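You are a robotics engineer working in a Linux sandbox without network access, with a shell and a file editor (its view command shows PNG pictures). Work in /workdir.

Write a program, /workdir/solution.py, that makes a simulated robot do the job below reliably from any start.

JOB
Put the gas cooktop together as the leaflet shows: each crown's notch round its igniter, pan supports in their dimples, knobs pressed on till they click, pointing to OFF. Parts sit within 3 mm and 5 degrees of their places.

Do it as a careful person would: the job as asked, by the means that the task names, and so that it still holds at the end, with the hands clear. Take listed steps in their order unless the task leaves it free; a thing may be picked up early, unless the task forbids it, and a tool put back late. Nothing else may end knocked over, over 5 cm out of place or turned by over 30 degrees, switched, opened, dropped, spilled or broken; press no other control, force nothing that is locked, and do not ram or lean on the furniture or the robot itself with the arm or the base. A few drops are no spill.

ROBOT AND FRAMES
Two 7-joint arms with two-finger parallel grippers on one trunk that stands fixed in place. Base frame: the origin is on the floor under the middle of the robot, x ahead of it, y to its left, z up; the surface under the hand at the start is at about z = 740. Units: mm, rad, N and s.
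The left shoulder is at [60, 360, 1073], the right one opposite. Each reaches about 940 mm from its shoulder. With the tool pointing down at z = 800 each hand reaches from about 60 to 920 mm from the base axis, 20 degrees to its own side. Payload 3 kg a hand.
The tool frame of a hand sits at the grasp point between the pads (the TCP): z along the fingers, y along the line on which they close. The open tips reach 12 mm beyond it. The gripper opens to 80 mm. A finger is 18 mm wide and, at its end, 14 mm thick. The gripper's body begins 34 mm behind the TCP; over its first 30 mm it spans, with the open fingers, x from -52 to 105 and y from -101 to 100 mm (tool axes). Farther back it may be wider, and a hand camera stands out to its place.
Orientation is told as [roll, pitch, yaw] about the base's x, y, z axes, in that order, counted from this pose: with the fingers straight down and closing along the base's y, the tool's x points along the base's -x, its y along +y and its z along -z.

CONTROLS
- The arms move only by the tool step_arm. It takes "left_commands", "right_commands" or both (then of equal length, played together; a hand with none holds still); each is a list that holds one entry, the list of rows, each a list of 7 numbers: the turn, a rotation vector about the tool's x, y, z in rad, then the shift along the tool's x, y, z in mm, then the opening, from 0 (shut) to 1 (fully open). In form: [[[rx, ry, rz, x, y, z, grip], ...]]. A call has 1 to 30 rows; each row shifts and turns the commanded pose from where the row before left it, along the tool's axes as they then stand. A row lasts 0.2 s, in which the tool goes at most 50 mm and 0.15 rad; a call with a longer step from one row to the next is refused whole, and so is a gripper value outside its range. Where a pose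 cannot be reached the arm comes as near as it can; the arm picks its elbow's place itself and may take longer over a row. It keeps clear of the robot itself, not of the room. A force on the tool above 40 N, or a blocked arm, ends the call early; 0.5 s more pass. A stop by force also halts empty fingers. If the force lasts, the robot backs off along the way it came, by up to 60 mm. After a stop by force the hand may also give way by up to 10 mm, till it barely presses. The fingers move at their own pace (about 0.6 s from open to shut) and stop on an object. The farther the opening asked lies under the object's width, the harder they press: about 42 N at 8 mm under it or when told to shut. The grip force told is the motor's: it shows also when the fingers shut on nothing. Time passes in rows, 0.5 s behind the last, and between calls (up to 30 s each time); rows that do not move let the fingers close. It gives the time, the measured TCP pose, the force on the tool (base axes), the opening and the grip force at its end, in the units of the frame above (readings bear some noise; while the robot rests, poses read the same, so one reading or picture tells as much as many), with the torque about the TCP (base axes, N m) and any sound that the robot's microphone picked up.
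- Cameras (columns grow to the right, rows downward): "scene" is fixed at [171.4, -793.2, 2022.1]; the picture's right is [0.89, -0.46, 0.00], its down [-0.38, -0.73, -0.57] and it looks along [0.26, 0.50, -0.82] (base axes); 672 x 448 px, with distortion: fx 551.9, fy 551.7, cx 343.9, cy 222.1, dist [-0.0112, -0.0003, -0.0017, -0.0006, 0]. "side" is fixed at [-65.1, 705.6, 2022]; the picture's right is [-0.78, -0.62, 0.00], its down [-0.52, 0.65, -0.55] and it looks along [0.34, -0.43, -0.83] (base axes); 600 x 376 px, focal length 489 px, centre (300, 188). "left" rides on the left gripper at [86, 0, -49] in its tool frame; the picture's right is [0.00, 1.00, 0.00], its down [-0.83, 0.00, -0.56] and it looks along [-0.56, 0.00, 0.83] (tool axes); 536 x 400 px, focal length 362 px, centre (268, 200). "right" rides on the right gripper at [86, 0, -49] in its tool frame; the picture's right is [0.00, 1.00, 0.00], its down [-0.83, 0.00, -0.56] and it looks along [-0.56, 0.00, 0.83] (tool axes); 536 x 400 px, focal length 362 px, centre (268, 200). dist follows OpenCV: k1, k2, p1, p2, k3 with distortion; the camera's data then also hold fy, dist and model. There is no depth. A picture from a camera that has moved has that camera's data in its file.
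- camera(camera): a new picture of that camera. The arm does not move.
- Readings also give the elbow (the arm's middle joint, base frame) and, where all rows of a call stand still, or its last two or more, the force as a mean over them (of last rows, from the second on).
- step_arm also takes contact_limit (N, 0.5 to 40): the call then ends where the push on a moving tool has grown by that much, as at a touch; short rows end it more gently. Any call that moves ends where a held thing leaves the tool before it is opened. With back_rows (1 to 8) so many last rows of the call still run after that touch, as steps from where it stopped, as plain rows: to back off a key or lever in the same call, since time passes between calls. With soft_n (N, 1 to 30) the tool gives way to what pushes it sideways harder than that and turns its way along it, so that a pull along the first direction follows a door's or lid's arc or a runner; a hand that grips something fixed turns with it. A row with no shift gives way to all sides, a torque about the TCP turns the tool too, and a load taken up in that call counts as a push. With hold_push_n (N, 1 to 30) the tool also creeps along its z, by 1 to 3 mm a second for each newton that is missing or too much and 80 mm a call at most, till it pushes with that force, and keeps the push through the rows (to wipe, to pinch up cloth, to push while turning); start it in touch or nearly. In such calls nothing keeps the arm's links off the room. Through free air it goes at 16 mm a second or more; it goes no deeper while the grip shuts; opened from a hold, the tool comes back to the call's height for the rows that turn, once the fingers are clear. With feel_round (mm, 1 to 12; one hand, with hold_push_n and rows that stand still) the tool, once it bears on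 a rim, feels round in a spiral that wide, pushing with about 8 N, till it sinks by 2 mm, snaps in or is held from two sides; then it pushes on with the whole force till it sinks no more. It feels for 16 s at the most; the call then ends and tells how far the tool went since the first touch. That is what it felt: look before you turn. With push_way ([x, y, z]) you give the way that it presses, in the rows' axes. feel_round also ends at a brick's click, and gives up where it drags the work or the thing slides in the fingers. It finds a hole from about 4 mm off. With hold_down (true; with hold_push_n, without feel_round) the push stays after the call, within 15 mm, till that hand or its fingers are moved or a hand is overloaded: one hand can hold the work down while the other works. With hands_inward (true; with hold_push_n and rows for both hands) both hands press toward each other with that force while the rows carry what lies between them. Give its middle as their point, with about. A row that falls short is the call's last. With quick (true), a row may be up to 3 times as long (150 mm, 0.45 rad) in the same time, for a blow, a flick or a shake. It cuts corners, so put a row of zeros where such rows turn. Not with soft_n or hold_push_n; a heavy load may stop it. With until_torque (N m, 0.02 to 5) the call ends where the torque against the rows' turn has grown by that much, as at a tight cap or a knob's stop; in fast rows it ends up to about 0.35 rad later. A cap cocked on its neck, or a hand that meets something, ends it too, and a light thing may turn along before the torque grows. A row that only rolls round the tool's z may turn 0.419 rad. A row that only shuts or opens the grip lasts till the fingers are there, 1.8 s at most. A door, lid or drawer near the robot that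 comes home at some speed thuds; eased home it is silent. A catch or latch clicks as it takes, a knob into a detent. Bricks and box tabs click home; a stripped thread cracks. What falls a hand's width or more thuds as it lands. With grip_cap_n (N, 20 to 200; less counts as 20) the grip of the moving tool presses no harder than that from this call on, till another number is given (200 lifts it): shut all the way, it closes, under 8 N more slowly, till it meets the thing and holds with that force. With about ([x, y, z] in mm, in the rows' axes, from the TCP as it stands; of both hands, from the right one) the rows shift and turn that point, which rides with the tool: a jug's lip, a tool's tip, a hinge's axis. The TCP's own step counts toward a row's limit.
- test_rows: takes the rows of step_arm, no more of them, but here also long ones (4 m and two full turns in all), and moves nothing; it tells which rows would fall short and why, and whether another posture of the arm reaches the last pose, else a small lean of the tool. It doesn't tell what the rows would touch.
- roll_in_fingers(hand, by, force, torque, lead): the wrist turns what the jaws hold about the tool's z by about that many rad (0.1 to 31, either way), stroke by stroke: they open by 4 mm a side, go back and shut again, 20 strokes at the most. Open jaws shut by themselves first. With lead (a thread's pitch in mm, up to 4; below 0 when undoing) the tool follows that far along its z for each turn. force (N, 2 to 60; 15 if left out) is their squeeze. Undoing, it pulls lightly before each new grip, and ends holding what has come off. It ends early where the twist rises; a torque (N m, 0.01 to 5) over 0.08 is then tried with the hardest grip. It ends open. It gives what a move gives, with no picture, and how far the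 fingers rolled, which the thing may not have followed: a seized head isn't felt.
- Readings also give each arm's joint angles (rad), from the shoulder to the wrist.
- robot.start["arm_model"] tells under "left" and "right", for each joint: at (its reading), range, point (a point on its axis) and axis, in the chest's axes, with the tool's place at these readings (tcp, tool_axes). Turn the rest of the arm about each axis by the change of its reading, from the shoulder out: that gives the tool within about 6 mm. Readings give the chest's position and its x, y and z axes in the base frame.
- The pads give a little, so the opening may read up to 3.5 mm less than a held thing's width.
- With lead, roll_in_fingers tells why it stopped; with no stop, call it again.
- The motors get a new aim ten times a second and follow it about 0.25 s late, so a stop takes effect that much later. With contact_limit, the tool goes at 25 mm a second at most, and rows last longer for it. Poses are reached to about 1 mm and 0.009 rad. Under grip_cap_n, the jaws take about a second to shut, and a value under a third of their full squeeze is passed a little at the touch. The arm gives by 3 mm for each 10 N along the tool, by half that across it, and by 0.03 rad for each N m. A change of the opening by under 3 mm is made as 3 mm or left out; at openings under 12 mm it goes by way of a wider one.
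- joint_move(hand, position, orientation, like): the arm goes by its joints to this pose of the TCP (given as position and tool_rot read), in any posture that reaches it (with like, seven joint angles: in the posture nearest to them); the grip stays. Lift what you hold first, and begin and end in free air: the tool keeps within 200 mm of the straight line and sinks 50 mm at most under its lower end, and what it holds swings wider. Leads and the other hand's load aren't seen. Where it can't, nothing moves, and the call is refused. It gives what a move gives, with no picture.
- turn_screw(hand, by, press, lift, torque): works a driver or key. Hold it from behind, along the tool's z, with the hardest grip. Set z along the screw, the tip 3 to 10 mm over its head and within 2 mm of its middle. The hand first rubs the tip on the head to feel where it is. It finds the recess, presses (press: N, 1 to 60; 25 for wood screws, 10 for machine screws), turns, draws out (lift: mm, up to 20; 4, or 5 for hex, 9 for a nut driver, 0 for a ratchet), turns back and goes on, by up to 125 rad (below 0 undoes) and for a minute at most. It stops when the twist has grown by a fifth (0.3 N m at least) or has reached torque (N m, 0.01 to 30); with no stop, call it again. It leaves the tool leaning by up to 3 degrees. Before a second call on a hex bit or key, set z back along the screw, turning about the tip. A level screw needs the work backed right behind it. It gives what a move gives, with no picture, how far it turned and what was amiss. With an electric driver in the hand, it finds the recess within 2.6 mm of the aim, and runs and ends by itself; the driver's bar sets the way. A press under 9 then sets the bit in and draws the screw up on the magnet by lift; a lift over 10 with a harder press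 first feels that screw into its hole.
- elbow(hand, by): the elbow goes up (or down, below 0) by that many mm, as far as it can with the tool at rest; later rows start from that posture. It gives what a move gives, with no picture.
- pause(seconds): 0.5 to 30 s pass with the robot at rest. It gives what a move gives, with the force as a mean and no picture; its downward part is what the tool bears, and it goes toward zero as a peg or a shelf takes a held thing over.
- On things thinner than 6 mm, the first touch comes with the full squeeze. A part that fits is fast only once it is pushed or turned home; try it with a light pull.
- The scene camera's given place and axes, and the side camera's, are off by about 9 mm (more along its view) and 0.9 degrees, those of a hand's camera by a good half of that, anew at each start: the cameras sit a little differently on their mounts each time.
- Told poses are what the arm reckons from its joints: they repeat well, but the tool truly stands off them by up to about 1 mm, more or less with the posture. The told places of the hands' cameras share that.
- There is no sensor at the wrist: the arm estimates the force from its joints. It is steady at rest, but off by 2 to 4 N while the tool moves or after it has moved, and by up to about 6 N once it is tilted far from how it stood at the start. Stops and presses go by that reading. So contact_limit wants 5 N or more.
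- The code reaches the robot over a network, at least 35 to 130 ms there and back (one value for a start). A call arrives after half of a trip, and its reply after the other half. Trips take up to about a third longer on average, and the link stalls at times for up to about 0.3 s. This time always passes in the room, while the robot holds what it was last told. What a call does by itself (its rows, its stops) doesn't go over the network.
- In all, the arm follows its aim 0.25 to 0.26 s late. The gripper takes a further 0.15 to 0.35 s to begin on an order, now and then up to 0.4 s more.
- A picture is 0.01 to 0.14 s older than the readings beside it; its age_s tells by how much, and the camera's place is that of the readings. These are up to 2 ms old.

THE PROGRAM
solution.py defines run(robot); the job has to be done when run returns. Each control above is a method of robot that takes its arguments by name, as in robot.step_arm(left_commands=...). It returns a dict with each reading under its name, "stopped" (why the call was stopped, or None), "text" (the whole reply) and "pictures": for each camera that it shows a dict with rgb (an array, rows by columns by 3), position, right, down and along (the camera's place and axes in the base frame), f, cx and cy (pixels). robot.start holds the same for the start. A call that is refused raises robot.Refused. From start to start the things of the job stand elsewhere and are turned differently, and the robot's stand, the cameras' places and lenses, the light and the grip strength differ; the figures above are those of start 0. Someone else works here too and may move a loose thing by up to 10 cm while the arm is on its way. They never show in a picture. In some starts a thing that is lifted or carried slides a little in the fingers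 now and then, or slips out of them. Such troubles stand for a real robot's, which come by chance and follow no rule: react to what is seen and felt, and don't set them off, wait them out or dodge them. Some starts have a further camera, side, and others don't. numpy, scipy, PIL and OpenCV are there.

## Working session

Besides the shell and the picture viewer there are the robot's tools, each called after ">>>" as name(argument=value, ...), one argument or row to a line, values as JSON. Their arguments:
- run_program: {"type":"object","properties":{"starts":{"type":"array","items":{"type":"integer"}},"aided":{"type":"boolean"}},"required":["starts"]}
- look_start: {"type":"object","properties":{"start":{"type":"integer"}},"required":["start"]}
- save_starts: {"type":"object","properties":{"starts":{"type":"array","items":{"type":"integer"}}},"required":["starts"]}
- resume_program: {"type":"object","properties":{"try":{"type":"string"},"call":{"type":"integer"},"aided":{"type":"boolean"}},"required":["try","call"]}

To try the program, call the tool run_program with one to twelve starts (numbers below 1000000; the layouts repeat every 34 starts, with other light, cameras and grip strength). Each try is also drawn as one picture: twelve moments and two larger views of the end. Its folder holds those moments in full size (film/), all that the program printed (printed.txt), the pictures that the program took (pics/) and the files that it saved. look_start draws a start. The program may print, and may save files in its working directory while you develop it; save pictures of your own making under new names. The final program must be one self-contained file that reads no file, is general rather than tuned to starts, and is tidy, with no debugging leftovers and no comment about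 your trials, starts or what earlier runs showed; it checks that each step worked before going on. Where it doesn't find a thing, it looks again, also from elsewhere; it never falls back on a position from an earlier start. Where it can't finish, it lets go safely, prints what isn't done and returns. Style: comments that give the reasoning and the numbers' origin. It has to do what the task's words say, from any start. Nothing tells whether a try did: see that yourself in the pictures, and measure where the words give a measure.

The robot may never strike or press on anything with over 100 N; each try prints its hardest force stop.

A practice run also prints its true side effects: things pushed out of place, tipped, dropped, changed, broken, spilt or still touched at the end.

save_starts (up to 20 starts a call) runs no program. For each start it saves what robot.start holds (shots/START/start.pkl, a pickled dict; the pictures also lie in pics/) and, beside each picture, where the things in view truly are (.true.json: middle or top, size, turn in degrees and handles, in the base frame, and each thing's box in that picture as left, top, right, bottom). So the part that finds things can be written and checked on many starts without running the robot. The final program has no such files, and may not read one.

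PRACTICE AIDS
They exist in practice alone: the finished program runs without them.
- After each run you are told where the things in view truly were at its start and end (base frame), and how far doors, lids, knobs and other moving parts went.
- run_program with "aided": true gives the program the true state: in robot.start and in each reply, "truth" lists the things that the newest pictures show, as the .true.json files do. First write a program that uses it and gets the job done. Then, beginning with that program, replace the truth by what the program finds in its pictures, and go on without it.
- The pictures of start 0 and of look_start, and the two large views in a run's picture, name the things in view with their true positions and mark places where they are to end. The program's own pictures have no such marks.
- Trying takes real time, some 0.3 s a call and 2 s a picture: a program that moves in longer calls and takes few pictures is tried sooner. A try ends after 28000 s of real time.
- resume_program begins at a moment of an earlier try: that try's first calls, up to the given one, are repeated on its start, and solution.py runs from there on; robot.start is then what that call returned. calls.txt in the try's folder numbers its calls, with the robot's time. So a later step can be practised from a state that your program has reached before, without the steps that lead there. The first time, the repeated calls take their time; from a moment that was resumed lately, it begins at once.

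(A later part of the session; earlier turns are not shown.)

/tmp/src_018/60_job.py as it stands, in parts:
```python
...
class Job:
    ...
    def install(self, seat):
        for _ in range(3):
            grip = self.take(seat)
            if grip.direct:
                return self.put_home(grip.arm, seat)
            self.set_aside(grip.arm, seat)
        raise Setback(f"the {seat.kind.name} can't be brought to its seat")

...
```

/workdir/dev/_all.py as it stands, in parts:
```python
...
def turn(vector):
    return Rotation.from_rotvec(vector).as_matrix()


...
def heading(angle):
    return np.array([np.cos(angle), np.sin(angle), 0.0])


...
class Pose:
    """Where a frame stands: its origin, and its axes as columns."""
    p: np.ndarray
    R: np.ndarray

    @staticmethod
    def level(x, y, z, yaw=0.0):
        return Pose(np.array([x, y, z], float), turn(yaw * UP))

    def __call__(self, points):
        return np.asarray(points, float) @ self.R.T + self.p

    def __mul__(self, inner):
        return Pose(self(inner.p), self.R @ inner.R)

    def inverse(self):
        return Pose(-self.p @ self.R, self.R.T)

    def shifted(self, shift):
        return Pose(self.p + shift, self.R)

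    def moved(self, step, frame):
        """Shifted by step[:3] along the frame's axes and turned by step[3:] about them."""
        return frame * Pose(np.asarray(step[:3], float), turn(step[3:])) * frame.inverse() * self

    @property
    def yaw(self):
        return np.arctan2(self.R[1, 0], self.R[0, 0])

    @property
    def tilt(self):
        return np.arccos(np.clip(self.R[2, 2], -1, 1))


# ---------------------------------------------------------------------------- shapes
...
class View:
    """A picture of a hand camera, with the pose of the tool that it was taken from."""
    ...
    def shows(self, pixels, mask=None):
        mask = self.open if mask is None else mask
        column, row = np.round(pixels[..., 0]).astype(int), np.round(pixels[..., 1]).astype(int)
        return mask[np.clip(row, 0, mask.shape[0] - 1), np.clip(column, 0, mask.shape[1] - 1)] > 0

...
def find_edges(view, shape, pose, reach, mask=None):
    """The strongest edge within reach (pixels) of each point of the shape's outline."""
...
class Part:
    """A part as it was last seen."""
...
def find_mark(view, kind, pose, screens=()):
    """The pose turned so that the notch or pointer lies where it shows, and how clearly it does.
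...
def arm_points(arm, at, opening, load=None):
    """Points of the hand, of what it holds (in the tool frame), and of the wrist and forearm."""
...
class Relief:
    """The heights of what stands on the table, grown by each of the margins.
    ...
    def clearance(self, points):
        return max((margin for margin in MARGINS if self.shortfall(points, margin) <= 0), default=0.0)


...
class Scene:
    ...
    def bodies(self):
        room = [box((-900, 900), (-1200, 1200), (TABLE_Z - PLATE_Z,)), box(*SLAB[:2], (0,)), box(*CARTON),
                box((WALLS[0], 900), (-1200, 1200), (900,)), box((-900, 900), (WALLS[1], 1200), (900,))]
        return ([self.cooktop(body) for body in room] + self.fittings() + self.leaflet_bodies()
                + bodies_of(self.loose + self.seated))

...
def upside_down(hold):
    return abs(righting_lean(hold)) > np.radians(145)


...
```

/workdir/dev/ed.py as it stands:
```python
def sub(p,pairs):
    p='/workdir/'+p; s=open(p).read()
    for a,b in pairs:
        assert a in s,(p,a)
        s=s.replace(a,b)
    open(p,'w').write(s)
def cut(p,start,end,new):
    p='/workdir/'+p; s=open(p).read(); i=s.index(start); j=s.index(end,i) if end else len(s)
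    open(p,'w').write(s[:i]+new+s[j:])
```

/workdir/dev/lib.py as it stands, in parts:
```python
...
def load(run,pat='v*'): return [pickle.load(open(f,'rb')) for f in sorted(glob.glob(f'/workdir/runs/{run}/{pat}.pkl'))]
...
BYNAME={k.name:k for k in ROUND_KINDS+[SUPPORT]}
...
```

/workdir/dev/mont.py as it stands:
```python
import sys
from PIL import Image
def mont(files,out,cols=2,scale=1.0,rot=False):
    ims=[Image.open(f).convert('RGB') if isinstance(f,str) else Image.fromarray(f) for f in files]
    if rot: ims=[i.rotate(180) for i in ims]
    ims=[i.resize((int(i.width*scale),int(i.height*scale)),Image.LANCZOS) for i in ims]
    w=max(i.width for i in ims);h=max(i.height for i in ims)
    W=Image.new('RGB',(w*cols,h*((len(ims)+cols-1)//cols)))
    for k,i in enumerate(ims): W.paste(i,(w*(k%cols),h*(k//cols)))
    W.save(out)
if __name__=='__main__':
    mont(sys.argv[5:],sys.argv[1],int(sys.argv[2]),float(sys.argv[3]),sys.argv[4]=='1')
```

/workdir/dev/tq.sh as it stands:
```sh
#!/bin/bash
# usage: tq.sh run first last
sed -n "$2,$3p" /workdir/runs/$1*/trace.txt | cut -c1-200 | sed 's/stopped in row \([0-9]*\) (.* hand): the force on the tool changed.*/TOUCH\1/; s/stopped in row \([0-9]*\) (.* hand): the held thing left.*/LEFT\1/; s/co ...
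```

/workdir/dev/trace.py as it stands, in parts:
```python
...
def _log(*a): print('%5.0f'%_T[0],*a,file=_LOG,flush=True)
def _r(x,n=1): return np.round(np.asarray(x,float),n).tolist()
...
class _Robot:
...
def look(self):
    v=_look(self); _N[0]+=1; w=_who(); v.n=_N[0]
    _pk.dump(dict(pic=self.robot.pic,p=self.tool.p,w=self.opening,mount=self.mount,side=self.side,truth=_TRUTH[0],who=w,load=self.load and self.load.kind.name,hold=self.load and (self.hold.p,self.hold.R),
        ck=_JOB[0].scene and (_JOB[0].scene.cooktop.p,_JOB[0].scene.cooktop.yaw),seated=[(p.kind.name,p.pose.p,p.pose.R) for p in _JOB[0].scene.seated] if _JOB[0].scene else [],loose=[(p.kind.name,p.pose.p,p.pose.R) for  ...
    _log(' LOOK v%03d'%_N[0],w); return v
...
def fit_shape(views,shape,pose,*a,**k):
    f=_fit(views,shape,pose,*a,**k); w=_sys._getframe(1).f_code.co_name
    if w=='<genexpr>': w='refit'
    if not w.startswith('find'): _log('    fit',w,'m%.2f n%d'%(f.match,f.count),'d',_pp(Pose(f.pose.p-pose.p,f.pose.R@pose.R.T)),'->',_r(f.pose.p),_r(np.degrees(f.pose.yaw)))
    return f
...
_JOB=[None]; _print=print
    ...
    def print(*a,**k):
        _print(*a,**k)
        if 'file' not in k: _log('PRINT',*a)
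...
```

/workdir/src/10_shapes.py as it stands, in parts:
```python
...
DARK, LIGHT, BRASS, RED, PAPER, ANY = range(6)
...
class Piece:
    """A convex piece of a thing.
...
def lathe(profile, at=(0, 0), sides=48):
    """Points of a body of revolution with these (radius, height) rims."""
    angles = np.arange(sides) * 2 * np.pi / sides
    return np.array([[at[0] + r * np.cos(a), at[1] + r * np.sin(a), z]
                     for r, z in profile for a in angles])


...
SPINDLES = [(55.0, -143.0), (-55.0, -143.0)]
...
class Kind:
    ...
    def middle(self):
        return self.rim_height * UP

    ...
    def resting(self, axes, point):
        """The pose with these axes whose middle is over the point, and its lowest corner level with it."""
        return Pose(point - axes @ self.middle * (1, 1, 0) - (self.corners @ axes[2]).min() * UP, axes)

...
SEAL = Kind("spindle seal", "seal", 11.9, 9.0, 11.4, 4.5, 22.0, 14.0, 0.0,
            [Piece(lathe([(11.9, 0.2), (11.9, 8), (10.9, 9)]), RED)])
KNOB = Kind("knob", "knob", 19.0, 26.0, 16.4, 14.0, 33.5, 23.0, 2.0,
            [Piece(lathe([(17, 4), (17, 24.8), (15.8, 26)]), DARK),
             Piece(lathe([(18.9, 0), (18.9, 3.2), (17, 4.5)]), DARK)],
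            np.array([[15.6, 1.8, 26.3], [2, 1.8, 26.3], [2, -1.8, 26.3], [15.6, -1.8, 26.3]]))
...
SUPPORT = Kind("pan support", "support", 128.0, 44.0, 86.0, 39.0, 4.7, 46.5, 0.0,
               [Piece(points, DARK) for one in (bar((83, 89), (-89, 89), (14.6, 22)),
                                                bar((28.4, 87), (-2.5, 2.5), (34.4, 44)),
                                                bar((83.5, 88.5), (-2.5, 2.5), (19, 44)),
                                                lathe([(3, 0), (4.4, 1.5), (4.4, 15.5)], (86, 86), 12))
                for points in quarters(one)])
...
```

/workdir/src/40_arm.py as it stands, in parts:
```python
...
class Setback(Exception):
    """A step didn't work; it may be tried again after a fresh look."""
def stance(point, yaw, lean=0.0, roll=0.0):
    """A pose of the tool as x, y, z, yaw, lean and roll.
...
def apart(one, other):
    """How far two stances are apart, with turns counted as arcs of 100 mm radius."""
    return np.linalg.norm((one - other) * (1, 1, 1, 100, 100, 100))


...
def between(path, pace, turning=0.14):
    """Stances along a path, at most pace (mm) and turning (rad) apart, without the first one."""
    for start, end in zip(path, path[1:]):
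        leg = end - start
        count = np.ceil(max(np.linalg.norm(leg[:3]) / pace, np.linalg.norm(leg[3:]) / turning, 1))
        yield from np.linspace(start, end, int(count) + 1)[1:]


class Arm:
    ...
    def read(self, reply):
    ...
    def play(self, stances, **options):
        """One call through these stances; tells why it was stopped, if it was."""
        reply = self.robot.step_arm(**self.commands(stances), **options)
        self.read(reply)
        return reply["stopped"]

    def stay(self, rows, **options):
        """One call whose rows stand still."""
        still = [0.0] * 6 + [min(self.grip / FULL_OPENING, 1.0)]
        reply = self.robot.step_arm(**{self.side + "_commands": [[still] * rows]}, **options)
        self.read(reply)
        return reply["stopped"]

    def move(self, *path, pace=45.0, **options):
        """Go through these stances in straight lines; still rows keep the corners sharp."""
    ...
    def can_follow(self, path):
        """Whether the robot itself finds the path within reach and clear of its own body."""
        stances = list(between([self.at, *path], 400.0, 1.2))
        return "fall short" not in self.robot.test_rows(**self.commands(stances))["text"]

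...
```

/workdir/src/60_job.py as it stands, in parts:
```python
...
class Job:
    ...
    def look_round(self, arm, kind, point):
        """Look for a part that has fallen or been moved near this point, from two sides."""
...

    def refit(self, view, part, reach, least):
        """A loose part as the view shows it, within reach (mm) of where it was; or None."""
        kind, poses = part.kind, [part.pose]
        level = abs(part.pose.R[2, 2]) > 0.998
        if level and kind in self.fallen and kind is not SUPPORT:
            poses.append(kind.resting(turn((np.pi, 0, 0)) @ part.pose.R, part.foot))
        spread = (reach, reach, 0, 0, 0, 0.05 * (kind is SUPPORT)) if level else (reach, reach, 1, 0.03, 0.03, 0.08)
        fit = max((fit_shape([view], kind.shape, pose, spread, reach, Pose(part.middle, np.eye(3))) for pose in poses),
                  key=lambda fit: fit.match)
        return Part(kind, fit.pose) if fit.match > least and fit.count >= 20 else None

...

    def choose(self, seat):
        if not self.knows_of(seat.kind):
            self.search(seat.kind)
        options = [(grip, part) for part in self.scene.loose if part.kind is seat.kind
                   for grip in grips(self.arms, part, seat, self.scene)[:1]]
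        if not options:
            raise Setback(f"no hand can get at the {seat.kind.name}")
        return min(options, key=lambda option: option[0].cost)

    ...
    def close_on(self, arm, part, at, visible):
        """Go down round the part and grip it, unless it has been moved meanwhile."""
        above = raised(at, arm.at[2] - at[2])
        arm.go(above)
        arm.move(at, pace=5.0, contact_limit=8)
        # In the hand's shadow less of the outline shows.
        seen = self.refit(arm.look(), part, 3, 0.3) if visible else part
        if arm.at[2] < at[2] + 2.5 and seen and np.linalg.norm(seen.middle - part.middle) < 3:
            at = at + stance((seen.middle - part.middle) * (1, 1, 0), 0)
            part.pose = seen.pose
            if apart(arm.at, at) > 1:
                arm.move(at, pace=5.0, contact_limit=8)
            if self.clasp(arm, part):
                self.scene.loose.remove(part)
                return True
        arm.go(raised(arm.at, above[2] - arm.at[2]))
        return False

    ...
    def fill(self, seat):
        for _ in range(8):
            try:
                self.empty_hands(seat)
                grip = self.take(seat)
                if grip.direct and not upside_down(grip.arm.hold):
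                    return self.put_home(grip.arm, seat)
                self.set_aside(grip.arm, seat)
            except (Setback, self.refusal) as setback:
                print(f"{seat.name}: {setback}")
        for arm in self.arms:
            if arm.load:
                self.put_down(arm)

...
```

```bash
cd /workdir && cat > dev/t_flip.py <<'E'
import sys; sys.path.insert(0,'/workdir/dev')
from lib import *
import collections
np.set_printoptions(precision=2,suppress=True,linewidth=200)
fam=sys.argv[1]
def samples():
    for f in sorted(glob.glob('/workdir/runs/0*/v*.pkl')):
        if int(f.split('/')[3][:3])<16: continue
        d=pickle.load(open(f,'rb'))
        if d['who'] not in('watch','close_on') or 'loose' not in d: continue
        v=View(d['pic'],d['p'],d['w'],d['mount'])
        for n,p,R in d['loose']:
            k=BYNAME[n]; part=Part(k,Pose(p,R))
            if k.family==fam and np.hypot(*(part.middle-v.tool((0,0,3)))[:2])<8 and abs(R[2,2])>.99:
                t=[t for t in d['truth'] or [] if fam in t['name'] and np.hypot(*(np.array(t['centre'][:2])-part.middle[:2]))<8]
                key=(f.split('/')[3],int(f[-7:-4]))
                tilt=t[0]['tilt'] if t else (180 if key in FL else 0 if d['who']=='close_on' or 1 else None)
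                yield key,d['who'],v,part,tilt
FL={('018_start44',52),('018_start44',53),('019_start42',80),('019_start42',81)}
S=list(samples())
def soft(v,shape,pose):
    e=find_edges(v,shape,pose,2); return (e.weight*np.exp(-(e.gap/.8)**2)).mean()
if __name__=='__main__':
  for name,extra in (('plain',[]),('hole',[Piece(lathe([(3.4,9)],sides=24),DARK,1),Piece(lathe([(3.4,1.2)],sides=24),DARK,-1)]))[:2 if fam=='seal' else 1]:
    R=collections.defaultdict(list)
    for key,who,v,part,tilt in S:
        k=part.kind; sh=k.shape+extra; fs=[fit_shape([v],sh,k.resting(turn((a,0,0)),part.foot),(4,4,0,0,0,0),4) for a in (0,np.pi)]
        R[who,tilt>90].append([fs[0].match-fs[1].match,soft(v,sh,fs[0].pose)-soft(v,sh,fs[1].pose),max(f.match for f in fs)])
    for k,r in sorted(R.items()): r=np.array(r); print(name,k,len(r),'match',np.sort(r[:,0])[[0,len(r)//10,len(r)//2,-1]],'soft',np.sort(r[:,1])[[0,len(r)//10,len(r)//2,-1]],'best',r[:,2].min().round(2))
E
for f in seal cap knob crown; do echo $f; python dev/t_flip.py $f; done
```

```text
seal
plain ('close_on', False) 71 match [-0.12  0.05  0.19  0.38] soft [-0.23  0.05  0.23  0.31] best 0.0
plain ('close_on', True) 2 match [-0.37 -0.37 -0.27 -0.27] soft [-0.23 -0.23 -0.22 -0.22] best 0.92
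plain ('watch', False) 76 match [-0.03  0.    0.    0.4 ] soft [-0.02  0.    0.1   0.21] best 0.0
plain ('watch', True) 2 match [0. 0. 0. 0.] soft [-0.16 -0.16 -0.12 -0.12] best 1.0
hole ('close_on', False) 71 match [-0.    0.2   0.32  0.49] soft [-0.06  0.15  0.33  0.43] best 0.01
hole ('close_on', True) 2 match [-0.46 -0.46 -0.35 -0.35] soft [-0.31 -0.31 -0.31 -0.31] best 0.92
hole ('watch', False) 76 match [0.   0.14 0.16 0.49] soft [0.   0.16 0.22 0.34] best 0.0
hole ('watch', True) 2 match [-0.16 -0.16 -0.12 -0.12] soft [-0.26 -0.26 -0.19 -0.19] best 0.99
cap
plain ('close_on', False) 103 match [-0.06  0.09  0.24  0.59] soft [-0.05  0.08  0.22  0.56] best 0.01
plain ('close_on', True) 2 match [-0.48 -0.48 -0.1  -0.1 ] soft [-0.37 -0.37 -0.11 -0.11] best 0.45
plain ('watch', False) 104 match [0.01 0.3  0.39 0.59] soft [0.   0.3  0.42 0.6 ] best 0.02
plain ('watch', True) 2 match [-0.61 -0.61 -0.5  -0.5 ] soft [-0.55 -0.55 -0.48 -0.48] best 0.93
knob
plain ('close_on', False) 72 match [0.1  0.26 0.35 0.63] soft [0.15 0.22 0.34 0.56] best 0.5
plain ('close_on', True) 1 match [-0.29 -0.29 -0.29 -0.29] soft [-0.22 -0.22 -0.22 -0.22] best 0.68
plain ('watch', False) 72 match [0.24 0.41 0.48 0.63] soft [0.18 0.35 0.46 0.59] best 0.54
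plain ('watch', True) 1 match [-0.62 -0.62 -0.62 -0.62] soft [-0.58 -0.58 -0.58 -0.58] best 0.92
crown
plain ('close_on', False) 52 match [-0.6   0.29  0.57  0.72] soft [-0.55  0.28  0.47  0.65] best 0.05
plain ('close_on', True) 3 match [-0.49 -0.49 -0.39 -0.39] soft [-0.5  -0.5  -0.38 -0.37] best 0.65
plain ('watch', False) 77 match [-0.64 -0.16  0.49  0.64] soft [-0.58 -0.13  0.45  0.62] best 0.05
plain ('watch', True) 3 match [-0.56 -0.56 -0.48 -0.34] soft [-0.46 -0.46 -0.4  -0.29] best 0.73
```

```bash
cd /workdir && python - <<'E'
import sys; sys.path.insert(0,'/workdir/dev')
from ed import *
sub('src/10_shapes.py',[('''(10.9, 9)]), RED)])''','''(10.9, 9)]), RED),
             Piece(lathe([(3.4, 9)], sides=24), DARK, 1),
             Piece(lathe([(3.4, 1.2)], sides=24), DARK, -1)])''')])
cut('src/60_job.py','    def refit(','    def choose(','''    @staticmethod
    def refit(view, part, reach):
        """Fit a loose part anew, within reach (mm) of where it was."""
        level = abs(part.pose.R[2, 2]) > 0.998
        spread = (0, 0, 0, 0.05 * (part.kind is SUPPORT)) if level else (1, 0.03, 0.03, 0.08)
        fit = fit_shape([view], part.kind.shape, part.pose, (reach, reach, *spread), reach, Pose(part.middle, np.eye(3)))
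        return Part(part.kind, fit.pose, fit.match * (fit.count >= 20))

    def watch(self, arm, part):
        """Look at the part below the hand; tells whether it lies still, as it was thought to."""
        kind, view = part.kind, arm.look()
        seen = self.refit(view, part, 6)
        if kind in self.fallen and kind is not SUPPORT:
            # Only from this near do a seal's two faces differ; the right one fits better by 0.12 or more.
            other = self.refit(view, Part(kind, kind.resting(turn((np.pi, 0, 0)) @ part.pose.R, part.foot)), 6)
            seen = other if other.match > seen.match + 0.05 else seen
        if seen.match < 0.5:
            self.scene.loose.remove(part)
            self.look_round(arm, kind, part.middle)
            return False
        if kind.mark is not None and seen.upright:
            pose, clarity = find_mark(view, kind, seen.pose)
            pose = pose if clarity > 1.5 else seen.pose
            seen.pose = fit_shape([view], kind.marked_shape, pose, (1, 1, 0, 0, 0, 0.05), 1).pose
        moved = np.linalg.norm(seen.middle - part.middle)
        part.pose = seen.pose
        return moved < 3

''')
sub('src/60_job.py',[('''        # In the hand's shadow less of the outline shows.
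        seen = self.refit(arm.look(), part, 3, 0.3) if visible else part
        if arm.at[2] < at[2] + 2.5 and seen and np.linalg''','''        seen = self.refit(arm.look(), part, 3) if visible else part
        # In the hand's shadow less of the outline shows.
        if arm.at[2] < at[2] + 2.5 and seen.match > 0.3 and np.linalg'''),
("if grip.direct and not upside_down(grip.arm.hold):","if grip.direct:")])
E
python - <<'E'
import sys; sys.path.insert(0,'/workdir/dev')
from lib import *
np.set_printoptions(precision=2,suppress=True,linewidth=200)
R=[]
for f in sorted(glob.glob('/workdir/runs/018*/v*.pkl')):
    d=pickle.load(open(f,'rb'))
    if d['who']!='inspect': continue
    ck=Pose.level(*d['ck'][0],d['ck'][1]); v=View(d['pic'],d['p'],d['w'],d['mount'])
    if abs(d['w']-38)>1.5: continue
    home=min([ck*Pose.level(*s,0) for s in SPINDLES],key=lambda p:np.linalg.norm(p.p-v.tool.p))
    a,b=[fit_shape([v],sh,home,(1,1,2,.02,.02,0),3) for sh in (SEAL.shape[:1],SEAL.shape)]
    R.append([a.match,b.match,*(a.pose.p-home.p),*(b.pose.p-home.p)])
R=np.array(R); print(len(R)); print(R.min(0)); print(R.max(0))
E
cat > dev/inject.py <<'E'
# dev: make parts slip out at random during carries, with a random twist of the hand
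import random as _rnd
_go=Arm.go; _LEFT={}
def go(self,*path,**k):
    if self.load and _sys._getframe(1).f_code.co_name=='find_way' and apart(self.at,path[-1])>120:
        if not _LEFT: _rnd.seed(int(abs(self.robot.start['right_position'][0])*10)+SEED)
        kind=self.load.kind; n=_LEFT.setdefault(kind,2 if kind in(SEAL,KNOB,SUPPORT) else 1)
        if n and _rnd.random()<RATE:
            _LEFT[kind]-=1
            st=list(between([self.at,*path],20.)); i=_rnd.randrange(3,max(len(st)-2,4))
            _go(self,*[p for p in path if 0],st[0]) if 0 else None
            for ch in np.array_split(st[:i],len(st[:i])//28+1): self.play(ch)
            if kind is not SUPPORT:
                at=self.at.copy(); tw=at+stance((0,0,12),0,_rnd.uniform(-.7,.35)-at[4])
                if Relief(_JOB[0].scene.bodies()).clearance(arm_points(self,tw,80)) and self.can_follow([tw]): self.move(tw)
            _log('INJECT',kind.name,_r(self.at[:3]),_r(np.degrees(self.at[3:])))
            d=heading(_rnd.uniform(0,6.3))*_rnd.uniform(0,16)
            self.grip=80; self.play([self.at+stance(d*j,0) for j in (1,2,3)]); self.grip=0; self.stay(3)
            raise Setback('injected slip')
    return _go(self,*path,**k)
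Arm.go=go
SEED=0; RATE=.7
E
python dev/build.py dev/trace.py dev/inject.py
```

```text
22
[ 0.91  0.78 -2.03 -1.75 -1.02 -2.04 -1.76 -0.99]
[0.96 0.92 1.56 1.4  0.95 1.57 1.4  0.95]
1752 lines
```

>>> run_program(
  starts=[54,55,56,57,58,59],
  aided=true,
)

```text
start 54: the program ran to its end; ended at 737 s after 481 calls; force stops 0; side effects: none; picture: runs/021_start54/film.png
truly, at the start (base frame, mm): large burner crown middle [513.0, 654.0, 751.0], turned 13.0 degrees; large burner cap middle [652.0, 642.0, 746.0], turned -169.0 degrees; pan support middle [321.0, 740.0, 762.0], turned 33.0 degrees; spindle seal middle [586.0, -73.0, 744.0], turned 179.0 degrees; small burner crown middle [768.0, 27.0, 751.0], turned 41.0 degrees; small burner cap middle [662.0, 26.0, 746.0], turned -117.0 degrees; pan support middle [362.0, -103.0, 762.0], turned 164.0 degrees; spindle seal middle [748.0, -79.0, 744.0], turned 111.0 degrees; cooktop knob middle [546.0, -256.0, 753.0], turned 98.0 degrees; cooktop knob middle [687.0, -81.0, 753.0], turned -80.0 degrees; leaflet middle [773.0, 309.0, 873.0], turned -87.0 degrees
truly, at the end (base frame, mm): large burner crown middle [471.0, 476.0, 801.0], turned -97.0 degrees; large burner cap middle [652.0, 642.0, 746.0], turned -169.0 degrees; pan support middle [331.0, 689.0, 786.0], turned 28.0 degrees; spindle seal middle [502.0, 99.0, 801.0], turned -1.0 degrees; small burner crown middle [406.0, 266.0, 804.0], turned -90.0 degrees; small burner cap middle [405.0, 267.0, 816.0], turned -138.0 degrees; pan support middle [405.0, 265.0, 812.0], turned 0.0 degrees; spindle seal middle [556.0, 40.0, 751.0], turned -6.0 degrees; cooktop knob middle [546.0, -256.0, 753.0], turned 98.0 degrees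; cooktop knob middle [687.0, -81.0, 753.0], turned -80.0 degrees; bearing ring middle [580.0, -635.0, 744.0], turned -90.0 degrees; bearing ring middle [560.0, -725.0, 744.0], turned -90.0 degrees; chrome base ring middle [550.0, -815.0, 745.0], turned -90.0 degrees
large crown: injected slip
large crown: no large crown was found
large crown: no hand can get at the large crown
large crown: no hand can get at the large crown
large crown: no hand can get at the large crown
large crown: no hand can get at the large crown
large crown: no hand can get at the large crown
large crown: no hand can get at the large crown
small crown: injected slip
pan support over the small burner: injected slip
pan support over the small burner: injected slip
far seal: injected slip
far seal: injected slip
far seal: there is no room on the table
far seal: there is no room on the table
far seal: there is no room on the table
far seal: there is no room on the table
far seal: there is no room on the table
far seal: there is no room on the table
near seal: there is no room on the table
near seal: there is no room on the table
near seal: there is no room on the table
near seal: there is no room on the table
near seal: there is no room on the table
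near seal: there is no room on the table
near seal: there is no room on the table
near seal: there is no room on the table
not done: ['large crown', 'large cap', 'pan support over the large burner', 'far seal', 'near seal', 'far knob', 'near knob']
time 737 real 806 cpu 200 calls 481 pics 118

start 55: the program ran to its end; ended at 1119 s after 673 calls; force stops 5, the hardest at 51 N; side effects: none; picture: runs/021_start55/film.png
truly, at the start (base frame, mm): large burner crown middle [588.0, 450.0, 751.0], turned -77.0 degrees; large burner cap middle [722.0, 496.0, 746.0], turned -108.0 degrees; pan support middle [379.0, 485.0, 762.0], turned -13.0 degrees; spindle seal middle [886.0, -200.0, 744.0], turned -47.0 degrees; small burner crown middle [597.0, -397.0, 751.0], turned 91.0 degrees; small burner cap middle [648.0, -311.0, 746.0], turned -133.0 degrees; pan support middle [416.0, -355.0, 762.0], turned 94.0 degrees; spindle seal middle [736.0, -368.0, 744.0], turned -9.0 degrees; cooktop knob middle [649.0, -135.0, 753.0], turned -51.0 degrees; cooktop knob middle [810.0, -247.0, 753.0], turned 145.0 degrees; leaflet middle [824.0, 99.0, 873.0], turned -92.0 degrees
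truly, at the end (base frame, mm): large burner crown middle [490.0, 244.0, 802.0], turned -87.0 degrees; large burner cap middle [722.0, 496.0, 746.0], turned -108.0 degrees; pan support middle [420.0, 97.0, 821.0], turned -137.0 degrees; spindle seal middle [372.0, -299.0, 744.0], turned -91.0 degrees; small burner crown middle [456.0, 16.0, 804.0], turned -87.0 degrees; small burner cap middle [455.0, 17.0, 816.0], turned -85.0 degrees; pan support middle [483.0, -109.0, 811.0], turned 173.0 degrees; spindle seal middle [510.0, -128.0, 794.0], turned -129.0 degrees; cooktop knob middle [620.0, 470.0, 753.0], turned 149.0 degrees; cooktop knob middle [529.0, -181.0, 807.0], turned 86.0 degrees
large crown: injected slip
large crown: no hand can get at the large crown
large crown: no hand can get at the large crown
large crown: no hand can get at the large crown
large crown: no hand can get at the large crown
large crown: no hand can get at the large crown
large crown: no hand can get at the large crown
large crown: no hand can get at the large crown
small crown: injected slip
pan support over the small burner: injected slip
pan support over the small burner: injected slip
pan support over the small burner: the pan support couldn't be gripped
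pan support over the small burner: the right arm was stopped: stopped in row 6 (right hand): the force on the tool passed its limit at 40 N (the readings are from after the stop); the commanded pose is now the measured one
pan support over the small burner: the right arm was stopped: stopped in row 5 (right hand): the force on the tool passed its limit at 49 N (the readings are from after the stop); the commanded pose is now the measured one
pan support over the small burner: the right arm was stopped: stopped in row 3 (right hand): the force on the tool passed its limit at 50 N (the readings are from after the stop); the commanded pose is now the measured one
pan support over the small burner: the right arm was stopped: stopped in row 2 (right hand): the force on the tool passed its limit at 48 N (the readings are from after the stop); the commanded pose is now the measured one
pan support over the small burner: the right arm was stopped: stopped in row 2 (right hand): the force on the tool passed its limit at 51 N (the readings are from after the stop); the commanded pose is now the measured one
far seal: injected slip
far seal: injected slip
near seal: the spindle seal doesn't go in
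near seal: the spindle seal doesn't go in
near seal: the spindle seal doesn't go in
near seal: the spindle seal doesn't go in
near seal: the spindle seal doesn't go in
near seal: the right arm was stopped: stopped in row 9 (right hand): the held thing left the tool; the commanded pose is now the measured one
far knob: injected slip
far knob: injected slip
not done: ['large crown', 'large cap', 'pan support over the large burner', 'pan support over the small burner', 'near seal', 'far knob', 'near knob']
time 1119 real 1259 cpu 178 calls 673 pics 126

start 56: the program ran to its end; ended at 618 s after 446 calls; force stops 0; side effects: pressed on patio fence with the arm or base; picture: runs/021_start56/film.png
truly, at the start (base frame, mm): large burner crown middle [596.0, 229.0, 751.0], turned -130.0 degrees; large burner cap middle [721.0, 308.0, 746.0], turned 153.0 degrees; pan support middle [420.0, 302.0, 762.0], turned -96.0 degrees; spindle seal middle [823.0, -382.0, 744.0], turned -177.0 degrees; small burner crown middle [707.0, -302.0, 751.0], turned -171.0 degrees; small burner cap middle [806.0, -505.0, 746.0], turned -176.0 degrees; pan support middle [433.0, -442.0, 762.0], turned -92.0 degrees; spindle seal middle [905.0, -408.0, 744.0], turned -153.0 degrees; cooktop knob middle [752.0, -368.0, 753.0], turned 97.0 degrees; cooktop knob middle [616.0, -543.0, 753.0], turned -133.0 degrees
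truly, at the end (base frame, mm): large burner crown middle [505.0, 60.0, 804.0], turned -90.0 degrees; large burner cap middle [505.0, 60.0, 816.0], turned 113.0 degrees; pan support middle [480.0, 33.0, 831.0], turned -92.0 degrees; spindle seal middle [450.0, -277.0, 794.0], turned -176.0 degrees; small burner crown middle [506.0, -135.0, 804.0], turned -95.0 degrees; small burner cap middle [505.0, -135.0, 816.0], turned 178.0 degrees; pan support middle [505.0, 60.0, 812.0], turned 0.0 degrees; spindle seal middle [905.0, -408.0, 744.0], turned -153.0 degrees; cooktop knob middle [627.0, -372.0, 758.0], turned 82.0 degrees; cooktop knob middle [443.0, -689.0, 753.0], turned -129.0 degrees
hing outside); the commanded pose is now the measured one
pan support over the small burner: the left arm was stopped: stopped in row 8 (left hand): the arm was blocked (forearm on something outside); the commanded pose is now the measured one
far seal: the left arm was stopped: stopped in row 2 (left hand): the arm was blocked (forearm on something outside); the commanded pose is now the measured one
far seal: the left arm was stopped: stopped in row 2 (left hand): the arm was blocked (forearm on something outside); the commanded pose is now the measured one
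far seal: the left arm was stopped: stopped in row 2 (left hand): the arm was blocked (forearm on something outside); the commanded pose is now the measured one
far seal: the left arm was stopped: stopped in row 2 (left hand): the arm was blocked (forearm on something outside); the commanded pose is now the measured one
far seal: the left arm was stopped: stopped in row 2 (left hand): the arm was blocked (forearm on something outside); the commanded pose is now the measured one
far seal: the left arm was stopped: stopped in row 2 (left hand): the arm was blocked (forearm on something outside); the commanded pose is now the measured one
far seal: the left arm was stopped: stopped in row 2 (left hand): the arm was blocked (forearm on something outside); the commanded pose is now the measured one
far seal: the left arm was stopped: stopped in row 2 (left hand): the arm was blocked (forearm on something outside); the commanded pose is now the measured one
near seal: the left arm was stopped: stopped in row 2 (left hand): the arm was blocked (forearm on something outside); the commanded pose is now the measured one
near seal: the left arm was stopped: stopped in row 2 (left hand): the arm was blocked; the commanded pose is now the measured one
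near seal: the left arm was stopped: stopped in row 3 (left hand): the arm was blocked; the commanded pose is now the measured one
near seal: the left arm was stopped: stopped in row 4 (left hand): the arm was blocked; the commanded pose is now the measured one
near knob: injected slip
near knob: injected slip
near knob: no hand can get at the knob
near knob: no hand can get at the knob
near knob: no hand can get at the knob
near knob: no hand can get at the knob
near knob: no hand can get at the knob
near knob: no hand can get at the knob
not done: ['pan support over the small burner', 'far seal', 'far knob', 'near knob']
time 618 real 618 cpu 104 calls 446 pics 95

start 57: the program ran to its end; ended at 675 s after 472 calls; force stops 0; side effects: none; picture: runs/021_start57/film.png
truly, at the start (base frame, mm): large burner crown middle [619.0, 271.0, 751.0], turned -95.0 degrees; large burner cap middle [573.0, 429.0, 746.0], turned -135.0 degrees; pan support middle [403.0, 359.0, 762.0], turned 87.0 degrees; spindle seal middle [664.0, -289.0, 744.0], turned 94.0 degrees; small burner crown middle [685.0, -361.0, 751.0], turned 161.0 degrees; small burner cap middle [700.0, -444.0, 746.0], turned -87.0 degrees; pan support middle [400.0, -432.0, 762.0], turned -160.0 degrees; spindle seal middle [776.0, -398.0, 744.0], turned 15.0 degrees; cooktop knob middle [833.0, -323.0, 753.0], turned 143.0 degrees; cooktop knob middle [787.0, -474.0, 753.0], turned -87.0 degrees; leaflet middle [758.0, -16.0, 873.0], turned -102.0 degrees
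truly, at the end (base frame, mm): large burner crown middle [455.0, 110.0, 804.0], turned -91.0 degrees; large burner cap middle [455.0, 110.0, 816.0], turned 5.0 degrees; pan support middle [455.0, 110.0, 812.0], turned 90.0 degrees; spindle seal middle [663.0, -285.0, 744.0], turned 94.0 degrees; small burner crown middle [661.0, -306.0, 757.0], turned -92.0 degrees; small burner cap middle [700.0, -444.0, 746.0], turned -87.0 degrees; pan support middle [400.0, -432.0, 762.0], turned -160.0 degrees; spindle seal middle [510.0, -228.0, 794.0], turned 55.0 degrees; cooktop knob middle [833.0, -323.0, 753.0], turned 143.0 degrees; cooktop knob middle [510.0, -228.0, 805.0], turned -92.0 degrees
small crown: injected slip
small crown: no hand can get at the small crown
small crown: no hand can get at the small crown
small crown: no hand can get at the small crown
small crown: no hand can get at the small crown
small crown: no hand can get at the small crown
small crown: no hand can get at the small crown
small crown: no hand can get at the small crown
large cap: injected slip
large cap: the large cap couldn't be gripped
large cap: the large cap couldn't be gripped
pan support over the large burner: injected slip
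near seal: the right arm finds no free way
near seal: no hand can get at the spindle seal
near seal: no hand can get at the spindle seal
near seal: no hand can get at the spindle seal
near seal: no hand can get at the spindle seal
near seal: no hand can get at the spindle seal
near seal: no hand can get at the spindle seal
near seal: no hand can get at the spindle seal
not done: ['small crown', 'small cap', 'pan support over the small burner', 'near seal', 'near knob']
time 675 real 663 cpu 108 calls 472 pics 116

start 58: the program ran to its end; ended at 794 s after 636 calls; force stops 0; side effects: none; picture: runs/021_start58/film.png
truly, at the start (base frame, mm): large burner crown middle [791.0, 347.0, 751.0], turned 2.0 degrees; large burner cap middle [686.0, 430.0, 746.0], turned -76.0 degrees; pan support middle [508.0, 524.0, 762.0], turned -105.0 degrees; spindle seal middle [804.0, -341.0, 744.0], turned -1.0 degrees; small burner crown middle [709.0, -299.0, 751.0], turned -92.0 degrees; small burner cap middle [729.0, -411.0, 746.0], turned 121.0 degrees; pan support middle [524.0, -411.0, 762.0], turned -27.0 degrees; spindle seal middle [810.0, -155.0, 744.0], turned 41.0 degrees; cooktop knob middle [839.0, -254.0, 753.0], turned -57.0 degrees; cooktop knob middle [894.0, -485.0, 753.0], turned -17.0 degrees
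truly, at the end (base frame, mm): large burner crown middle [657.0, 249.0, 801.0], turned -125.0 degrees; large burner cap middle [658.0, 249.0, 813.0], turned 147.0 degrees; pan support middle [604.0, -34.0, 812.0], turned -90.0 degrees; spindle seal middle [660.0, -178.0, 794.0], turned 99.0 degrees; small burner crown middle [606.0, -35.0, 804.0], turned -90.0 degrees; small burner cap middle [605.0, -35.0, 816.0], turned 170.0 degrees; pan support middle [784.0, -82.0, 796.0], turned 34.0 degrees; spindle seal middle [810.0, -155.0, 744.0], turned 41.0 degrees; cooktop knob middle [660.0, -178.0, 805.0], turned -91.0 degrees; cooktop knob middle [894.0, -485.0, 753.0], turned -17.0 degrees
large crown: injected slip
large cap: injected slip
small cap: injected slip
pan support over the large burner: injected slip
pan support over the small burner: injected slip
near seal: the spindle seal couldn't be gripped
near seal: the spindle seal couldn't be gripped
near seal: the spindle seal couldn't be gripped
near seal: the spindle seal couldn't be gripped
near seal: the spindle seal couldn't be gripped
near seal: the spindle seal couldn't be gripped
near seal: the spindle seal couldn't be gripped
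near seal: the spindle seal couldn't be gripped
not done: ['near seal', 'near knob']
time 794 real 804 cpu 86 calls 636 pics 124

start 59: the program ran to its end; ended at 474 s after 295 calls; force stops 0; side effects: none; picture: runs/021_start59/film.png
truly, at the start (base frame, mm): large burner crown middle [550.0, 446.0, 751.0], turned -169.0 degrees; large burner cap middle [771.0, 507.0, 746.0], turned -136.0 degrees; pan support middle [362.0, 451.0, 762.0], turned -75.0 degrees; spindle seal middle [827.0, -153.0, 744.0], turned 32.0 degrees; small burner crown middle [898.0, -229.0, 751.0], turned 38.0 degrees; small burner cap middle [575.0, -393.0, 746.0], turned 173.0 degrees; pan support middle [363.0, -385.0, 762.0], turned 73.0 degrees; spindle seal middle [733.0, -452.0, 744.0], turned -87.0 degrees; cooktop knob middle [637.0, -255.0, 753.0], turned -33.0 degrees; cooktop knob middle [646.0, -132.0, 753.0], turned 115.0 degrees; leaflet middle [797.0, 142.0, 873.0], turned -91.0 degrees
truly, at the end (base frame, mm): large burner crown middle [455.0, 210.0, 804.0], turned -90.0 degrees; large burner cap middle [455.0, 210.0, 816.0], turned -177.0 degrees; pan support middle [455.0, 210.0, 812.0], turned 0.0 degrees; spindle seal middle [624.0, -228.0, 745.0], turned 119.0 degrees; small burner crown middle [663.0, -132.0, 751.0], turned -54.0 degrees; small burner cap middle [575.0, -393.0, 746.0], turned 173.0 degrees; pan support middle [363.0, -385.0, 762.0], turned 73.0 degrees; cooktop knob middle [637.0, -256.0, 753.0], turned -33.0 degrees; cooktop knob middle [638.0, -95.0, 753.0], turned 108.0 degrees
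small crown: injected slip
small crown: no hand can get at the small crown
small crown: no hand can get at the small crown
small crown: no hand can get at the small crown
small crown: no hand can get at the small crown
small crown: no hand can get at the small crown
small crown: no hand can get at the small crown
large cap: injected slip
far seal: injected slip
far seal: injected slip
far seal: no hand can get at the spindle seal
far seal: no hand can get at the spindle seal
far seal: no hand can get at the spindle seal
far seal: no hand can get at the spindle seal
far seal: no hand can get at the spindle seal
near seal: no hand can get at the spindle seal
near seal: no hand can get at the spindle seal
near seal: no hand can get at the spindle seal
near seal: no hand can get at the spindle seal
near seal: no hand can get at the spindle seal
near seal: no hand can get at the spindle seal
near seal: no hand can get at the spindle seal
near seal: no hand can get at the spindle seal
not done: ['small crown', 'small cap', 'pan support over the small burner', 'far seal', 'near seal', 'far knob', 'near knob']
time 474 real 534 cpu 122 calls 295 pics 68
```

```bash
cd /workdir
cat > dev/ev.sh <<'E'
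#!/bin/bash
grep -n -E "INJECT|ROUND|SEATED|PRINT" /workdir/runs/$1*/trace.txt | sed 's/, /,/g; s/\.0\b//g; s/  */ /g; s/pan support over the/sup/; s/the commanded pose.*//' | awk '{k=$0; sub(/^[0-9]*: *[0-9]*/,"",k); if(k!=p)print; p=k}' | cut -c1-${2:-210}
E
chmod +x dev/ev.sh; dev/ev.sh 021_start56 | head -22; n=$(grep -n -m1 "blocked" runs/021_start56/trace.txt | cut -d: -f1); dev/tq.sh 021_start56 $((n-14)) $n | grep -v "fit " | cut -c1-150; python - <<'E'
import glob,re
for f in sorted(glob.glob('/workdir/runs/021*/trace.txt')):
    t=open(f).read(); ck=eval(re.findall(r'CAL .* (\[[^\]]*\]) rpy',t)[-1]); E=[(eval(m.group(2))[1],m.group(1)) for m in re.finditer(r'#\d+ (\w+) l .* e (\[[^\]]*\])',t)]
    R=[(eval(m.group(2))[1],m.group(1)) for m in re.finditer(r'#\d+ (\w+) r .* e (\[[^\]]*\])',t)]
    print(f[-17:-10],'wall',round(ck[1]+770),'left elbow max',max(E),'right min',min(R))
E
```

```text
67: 84 INJECT large crown [551.2,144.7,850.3] [-70.4,-14.2,-0.3]
70: 87 PRINT large crown: injected slip
76: 93 ROUND large crown [556,147,851] [] [([558,143,801],0),([707,-302,751],0)]
89: 126 ROUND large crown [558,143,805] [] [([558,143,801],0),([707,-302,751],0)]
94: 136 ROUND large crown [937,318,774] [] [([558,143,801],0),([707,-302,751],0)]
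99: 142 ROUND large crown [557,146,811] [] [([558,143,801],0),([707,-302,751],0)]
113: 174 ROUND large crown [565,157,797] [([397.3,153.3,817.2],89,0.41)] [([558,143,801],0),([707,-302,751],0)]
124: 188 ROUND large crown [397,153,817] [([557.3,143.6,805],0,0.83)] [([558,143,801],0),([707,-302,751],0)]
151: 220 SEATED large crown [([505,60,804],-90,0,[793,815])]
168: 248 INJECT small crown [676.2,-394.7,834.1] [-1,-1.5,-0.2]
171: 251 PRINT small crown: injected slip
177: 256 ROUND small crown [655,-415,834] [([617.6,-469.5,755],0,0.78)] [([505,60,804],0),([617,-471,751],0)]
203: 287 SEATED small crown [([506,-135,804],-90,0,[793,815])]
228: 314 SEATED large cap [([505,60,816],113,0,[810,822])]
244: 340 INJECT small cap [528.7,-167.2,858.7] [27.4,-35.2,0.2]
247: 343 PRINT small cap: injected slip
253: 349 ROUND small cap [520,-181,858] [([513.9,-182.9,797.5],0,0.89)] [([505,60,816],0),([514,-184,796],0)]
284: 376 SEATED small cap [([505,-135,816],178,0,[810,822])]
315: 413 SEATED sup large burner [([505,60,812],0,0,[790,834])]
330: 436 INJECT pan support [473.9,75.8,892] [-92.3,0.1,0.3]
333: 440 PRINT sup small burner: injected slip
347: 444 PRINT sup small burner: the left arm finds no free way
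 455 LOOK v076 look_from
 455 test_rows left hand would fall short: row 3,4,5 (row 3: joint 1 at its end (1 is at the shoulder); short by 39 mm and 0 rad; another posture of t
 455 test_rows left hand would fall short: row 4,5 (row 4: joint 1 at its end (1 is at the shoulder); short by 24 mm and 0 rad; another posture of the
 455 test_rows left hand would fall short: row 3,4,5 (row 3: joint 1 at its end (1 is at the shoulder); short by 28 mm and 0 rad; another posture of t
 455 test_rows left hand would fall short: row 4,5 (row 4: joint 1 at its end (1 is at the shoulder); short by 39 mm and 0 rad; another posture of the
 455 test_rows left hand would fall short: row 3,4,5 (row 3: joint 1 at its end (1 is at the shoulder); short by 39 mm and 0 rad; another posture of t
 455 test_rows left hand would fall short: row 4,5 (row 4: joint 1 at its end (1 is at the shoulder); short by 24 mm and 0 rad; another posture of the
 455 test_rows left hand would fall short: row 4,5 (row 4: joint 1 at its end (1 is at the shoulder); short by 24 mm and 0 rad; another posture of the
 455 test_rows left hand would fall short: row 3,4,5 (row 3: joint 1 at its end (1 is at the shoulder); short by 23 mm and 0 rad; another posture of t
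 455 test_rows left hand would fall short: row 4,5 (row 4: joint 1 at its end (1 is at the shoulder); short by 40 mm and 0 rad; another posture of the
 455 test_rows left hand would fall short: row 4,5 (row 4: joint 1 at its end (1 is at the shoulder); short by 24 mm and 0 rad; another posture of the
 455 PRINT pan support over the small burner: the left arm finds no free way
 461 #330 look_from l 9 [481.5,154.6,1185.7] [-0.2,29.2,0] f [0.8,0.1,0.5] w 0 e [241,474,1320] 
 461 LOOK v077 look_from
 465 #333 look_from l 9 [481.1,401,1186.1] [-0.1,29.5,0] f [1.2,-0.2,0.9] w 0 e [166,580,1290] stopped in row 7 (left hand): the arm was blocked (fore
start54 wall 1036 left elbow max (530.0, 'close_on') right min (-427.0, 'look_from')
start55 wall 786 left elbow max (417.0, 'look_from') right min (-636.0, 'look_round')
start56 wall 635 left elbow max (587.0, 'look_from') right min (-494.0, 'take')
start57 wall 685 left elbow max (559.0, 'take') right min (-650.0, 'hand_over')
start58 wall 735 left elbow max (517.0, 'take') right min (-428.0, 'clasp')
start59 wall 785 left elbow max (567.0, 'close_on') right min (-401.0, 'clasp')
```

```bash
cd /workdir && dev/ev.sh 021_start58 | head -24
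```

```text
67: 89 INJECT large crown [619.3,172.4,850.7] [-43.4,-22.5,0.1]
70: 92 PRINT large crown: injected slip
76: 98 ROUND large crown [589,136,851] [] [([590,170,813],2),([709,-299,751],0)]
89: 126 ROUND large crown [590,170,814] [] [([590,170,813],2),([709,-299,751],0)]
94: 133 ROUND large crown [571,207,823] [] [([590,170,813],2),([709,-299,751],0)]
99: 142 ROUND large crown [594,-17,812] [([590,169.7,817.6],3,0.74)] [([590,170,813],2),([709,-299,751],0)]
130: 171 SEATED large crown [([605,160,804],-91,0,[793,815])]
156: 200 SEATED small crown [([606,-35,804],-90,0,[793,815])]
171: 222 INJECT large cap [654.3,321.5,856.6] [2,12.9,0]
174: 225 PRINT large cap: injected slip
180: 230 ROUND large cap [661,299,857] [([662.1,385.9,747.5],0,1)] [([662,386,746],0),([729,-411,746],0)]
205: 260 SEATED large cap [([605,160,816],-178,0,[810,822])]
221: 280 INJECT small cap [728.5,-411.3,819.8] [-0.1,4.5,-0.1]
224: 283 PRINT small cap: injected slip
230: 289 ROUND small cap [740,-403,820] [([720.4,-410.6,747.5],0,1)] [([605,160,816],0),([720,-410,746],0)]
256: 315 SEATED small cap [([605,-35,816],170,0,[810,822])]
275: 341 INJECT pan support [581.4,360.8,864.5] [37.4,-0.4,0.2]
278: 345 PRINT sup large burner: injected slip
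284: 351 ROUND pan support [582,360,865] [([523.5,-411.1,779],0,0.98),([549.3,341,803.1],13,0.56)] [([550,337,787],12),([524,-411,762],0)]
315: 408 SEATED sup large burner [([606,159,816],1,2,[790,842])]
335: 433 INJECT pan support [697.9,470.2,873.1] [-0.3,-10.3,4.7]
338: 437 PRINT sup small burner: injected slip
344: 442 ROUND pan support [670,500,874] [([691,499.6,779],0,0.88)] [([691,500,762],0),([749,303,798],21)]
374: 476 SEATED sup small burner [([606,-35,812],-90,0,[790,834])]
```

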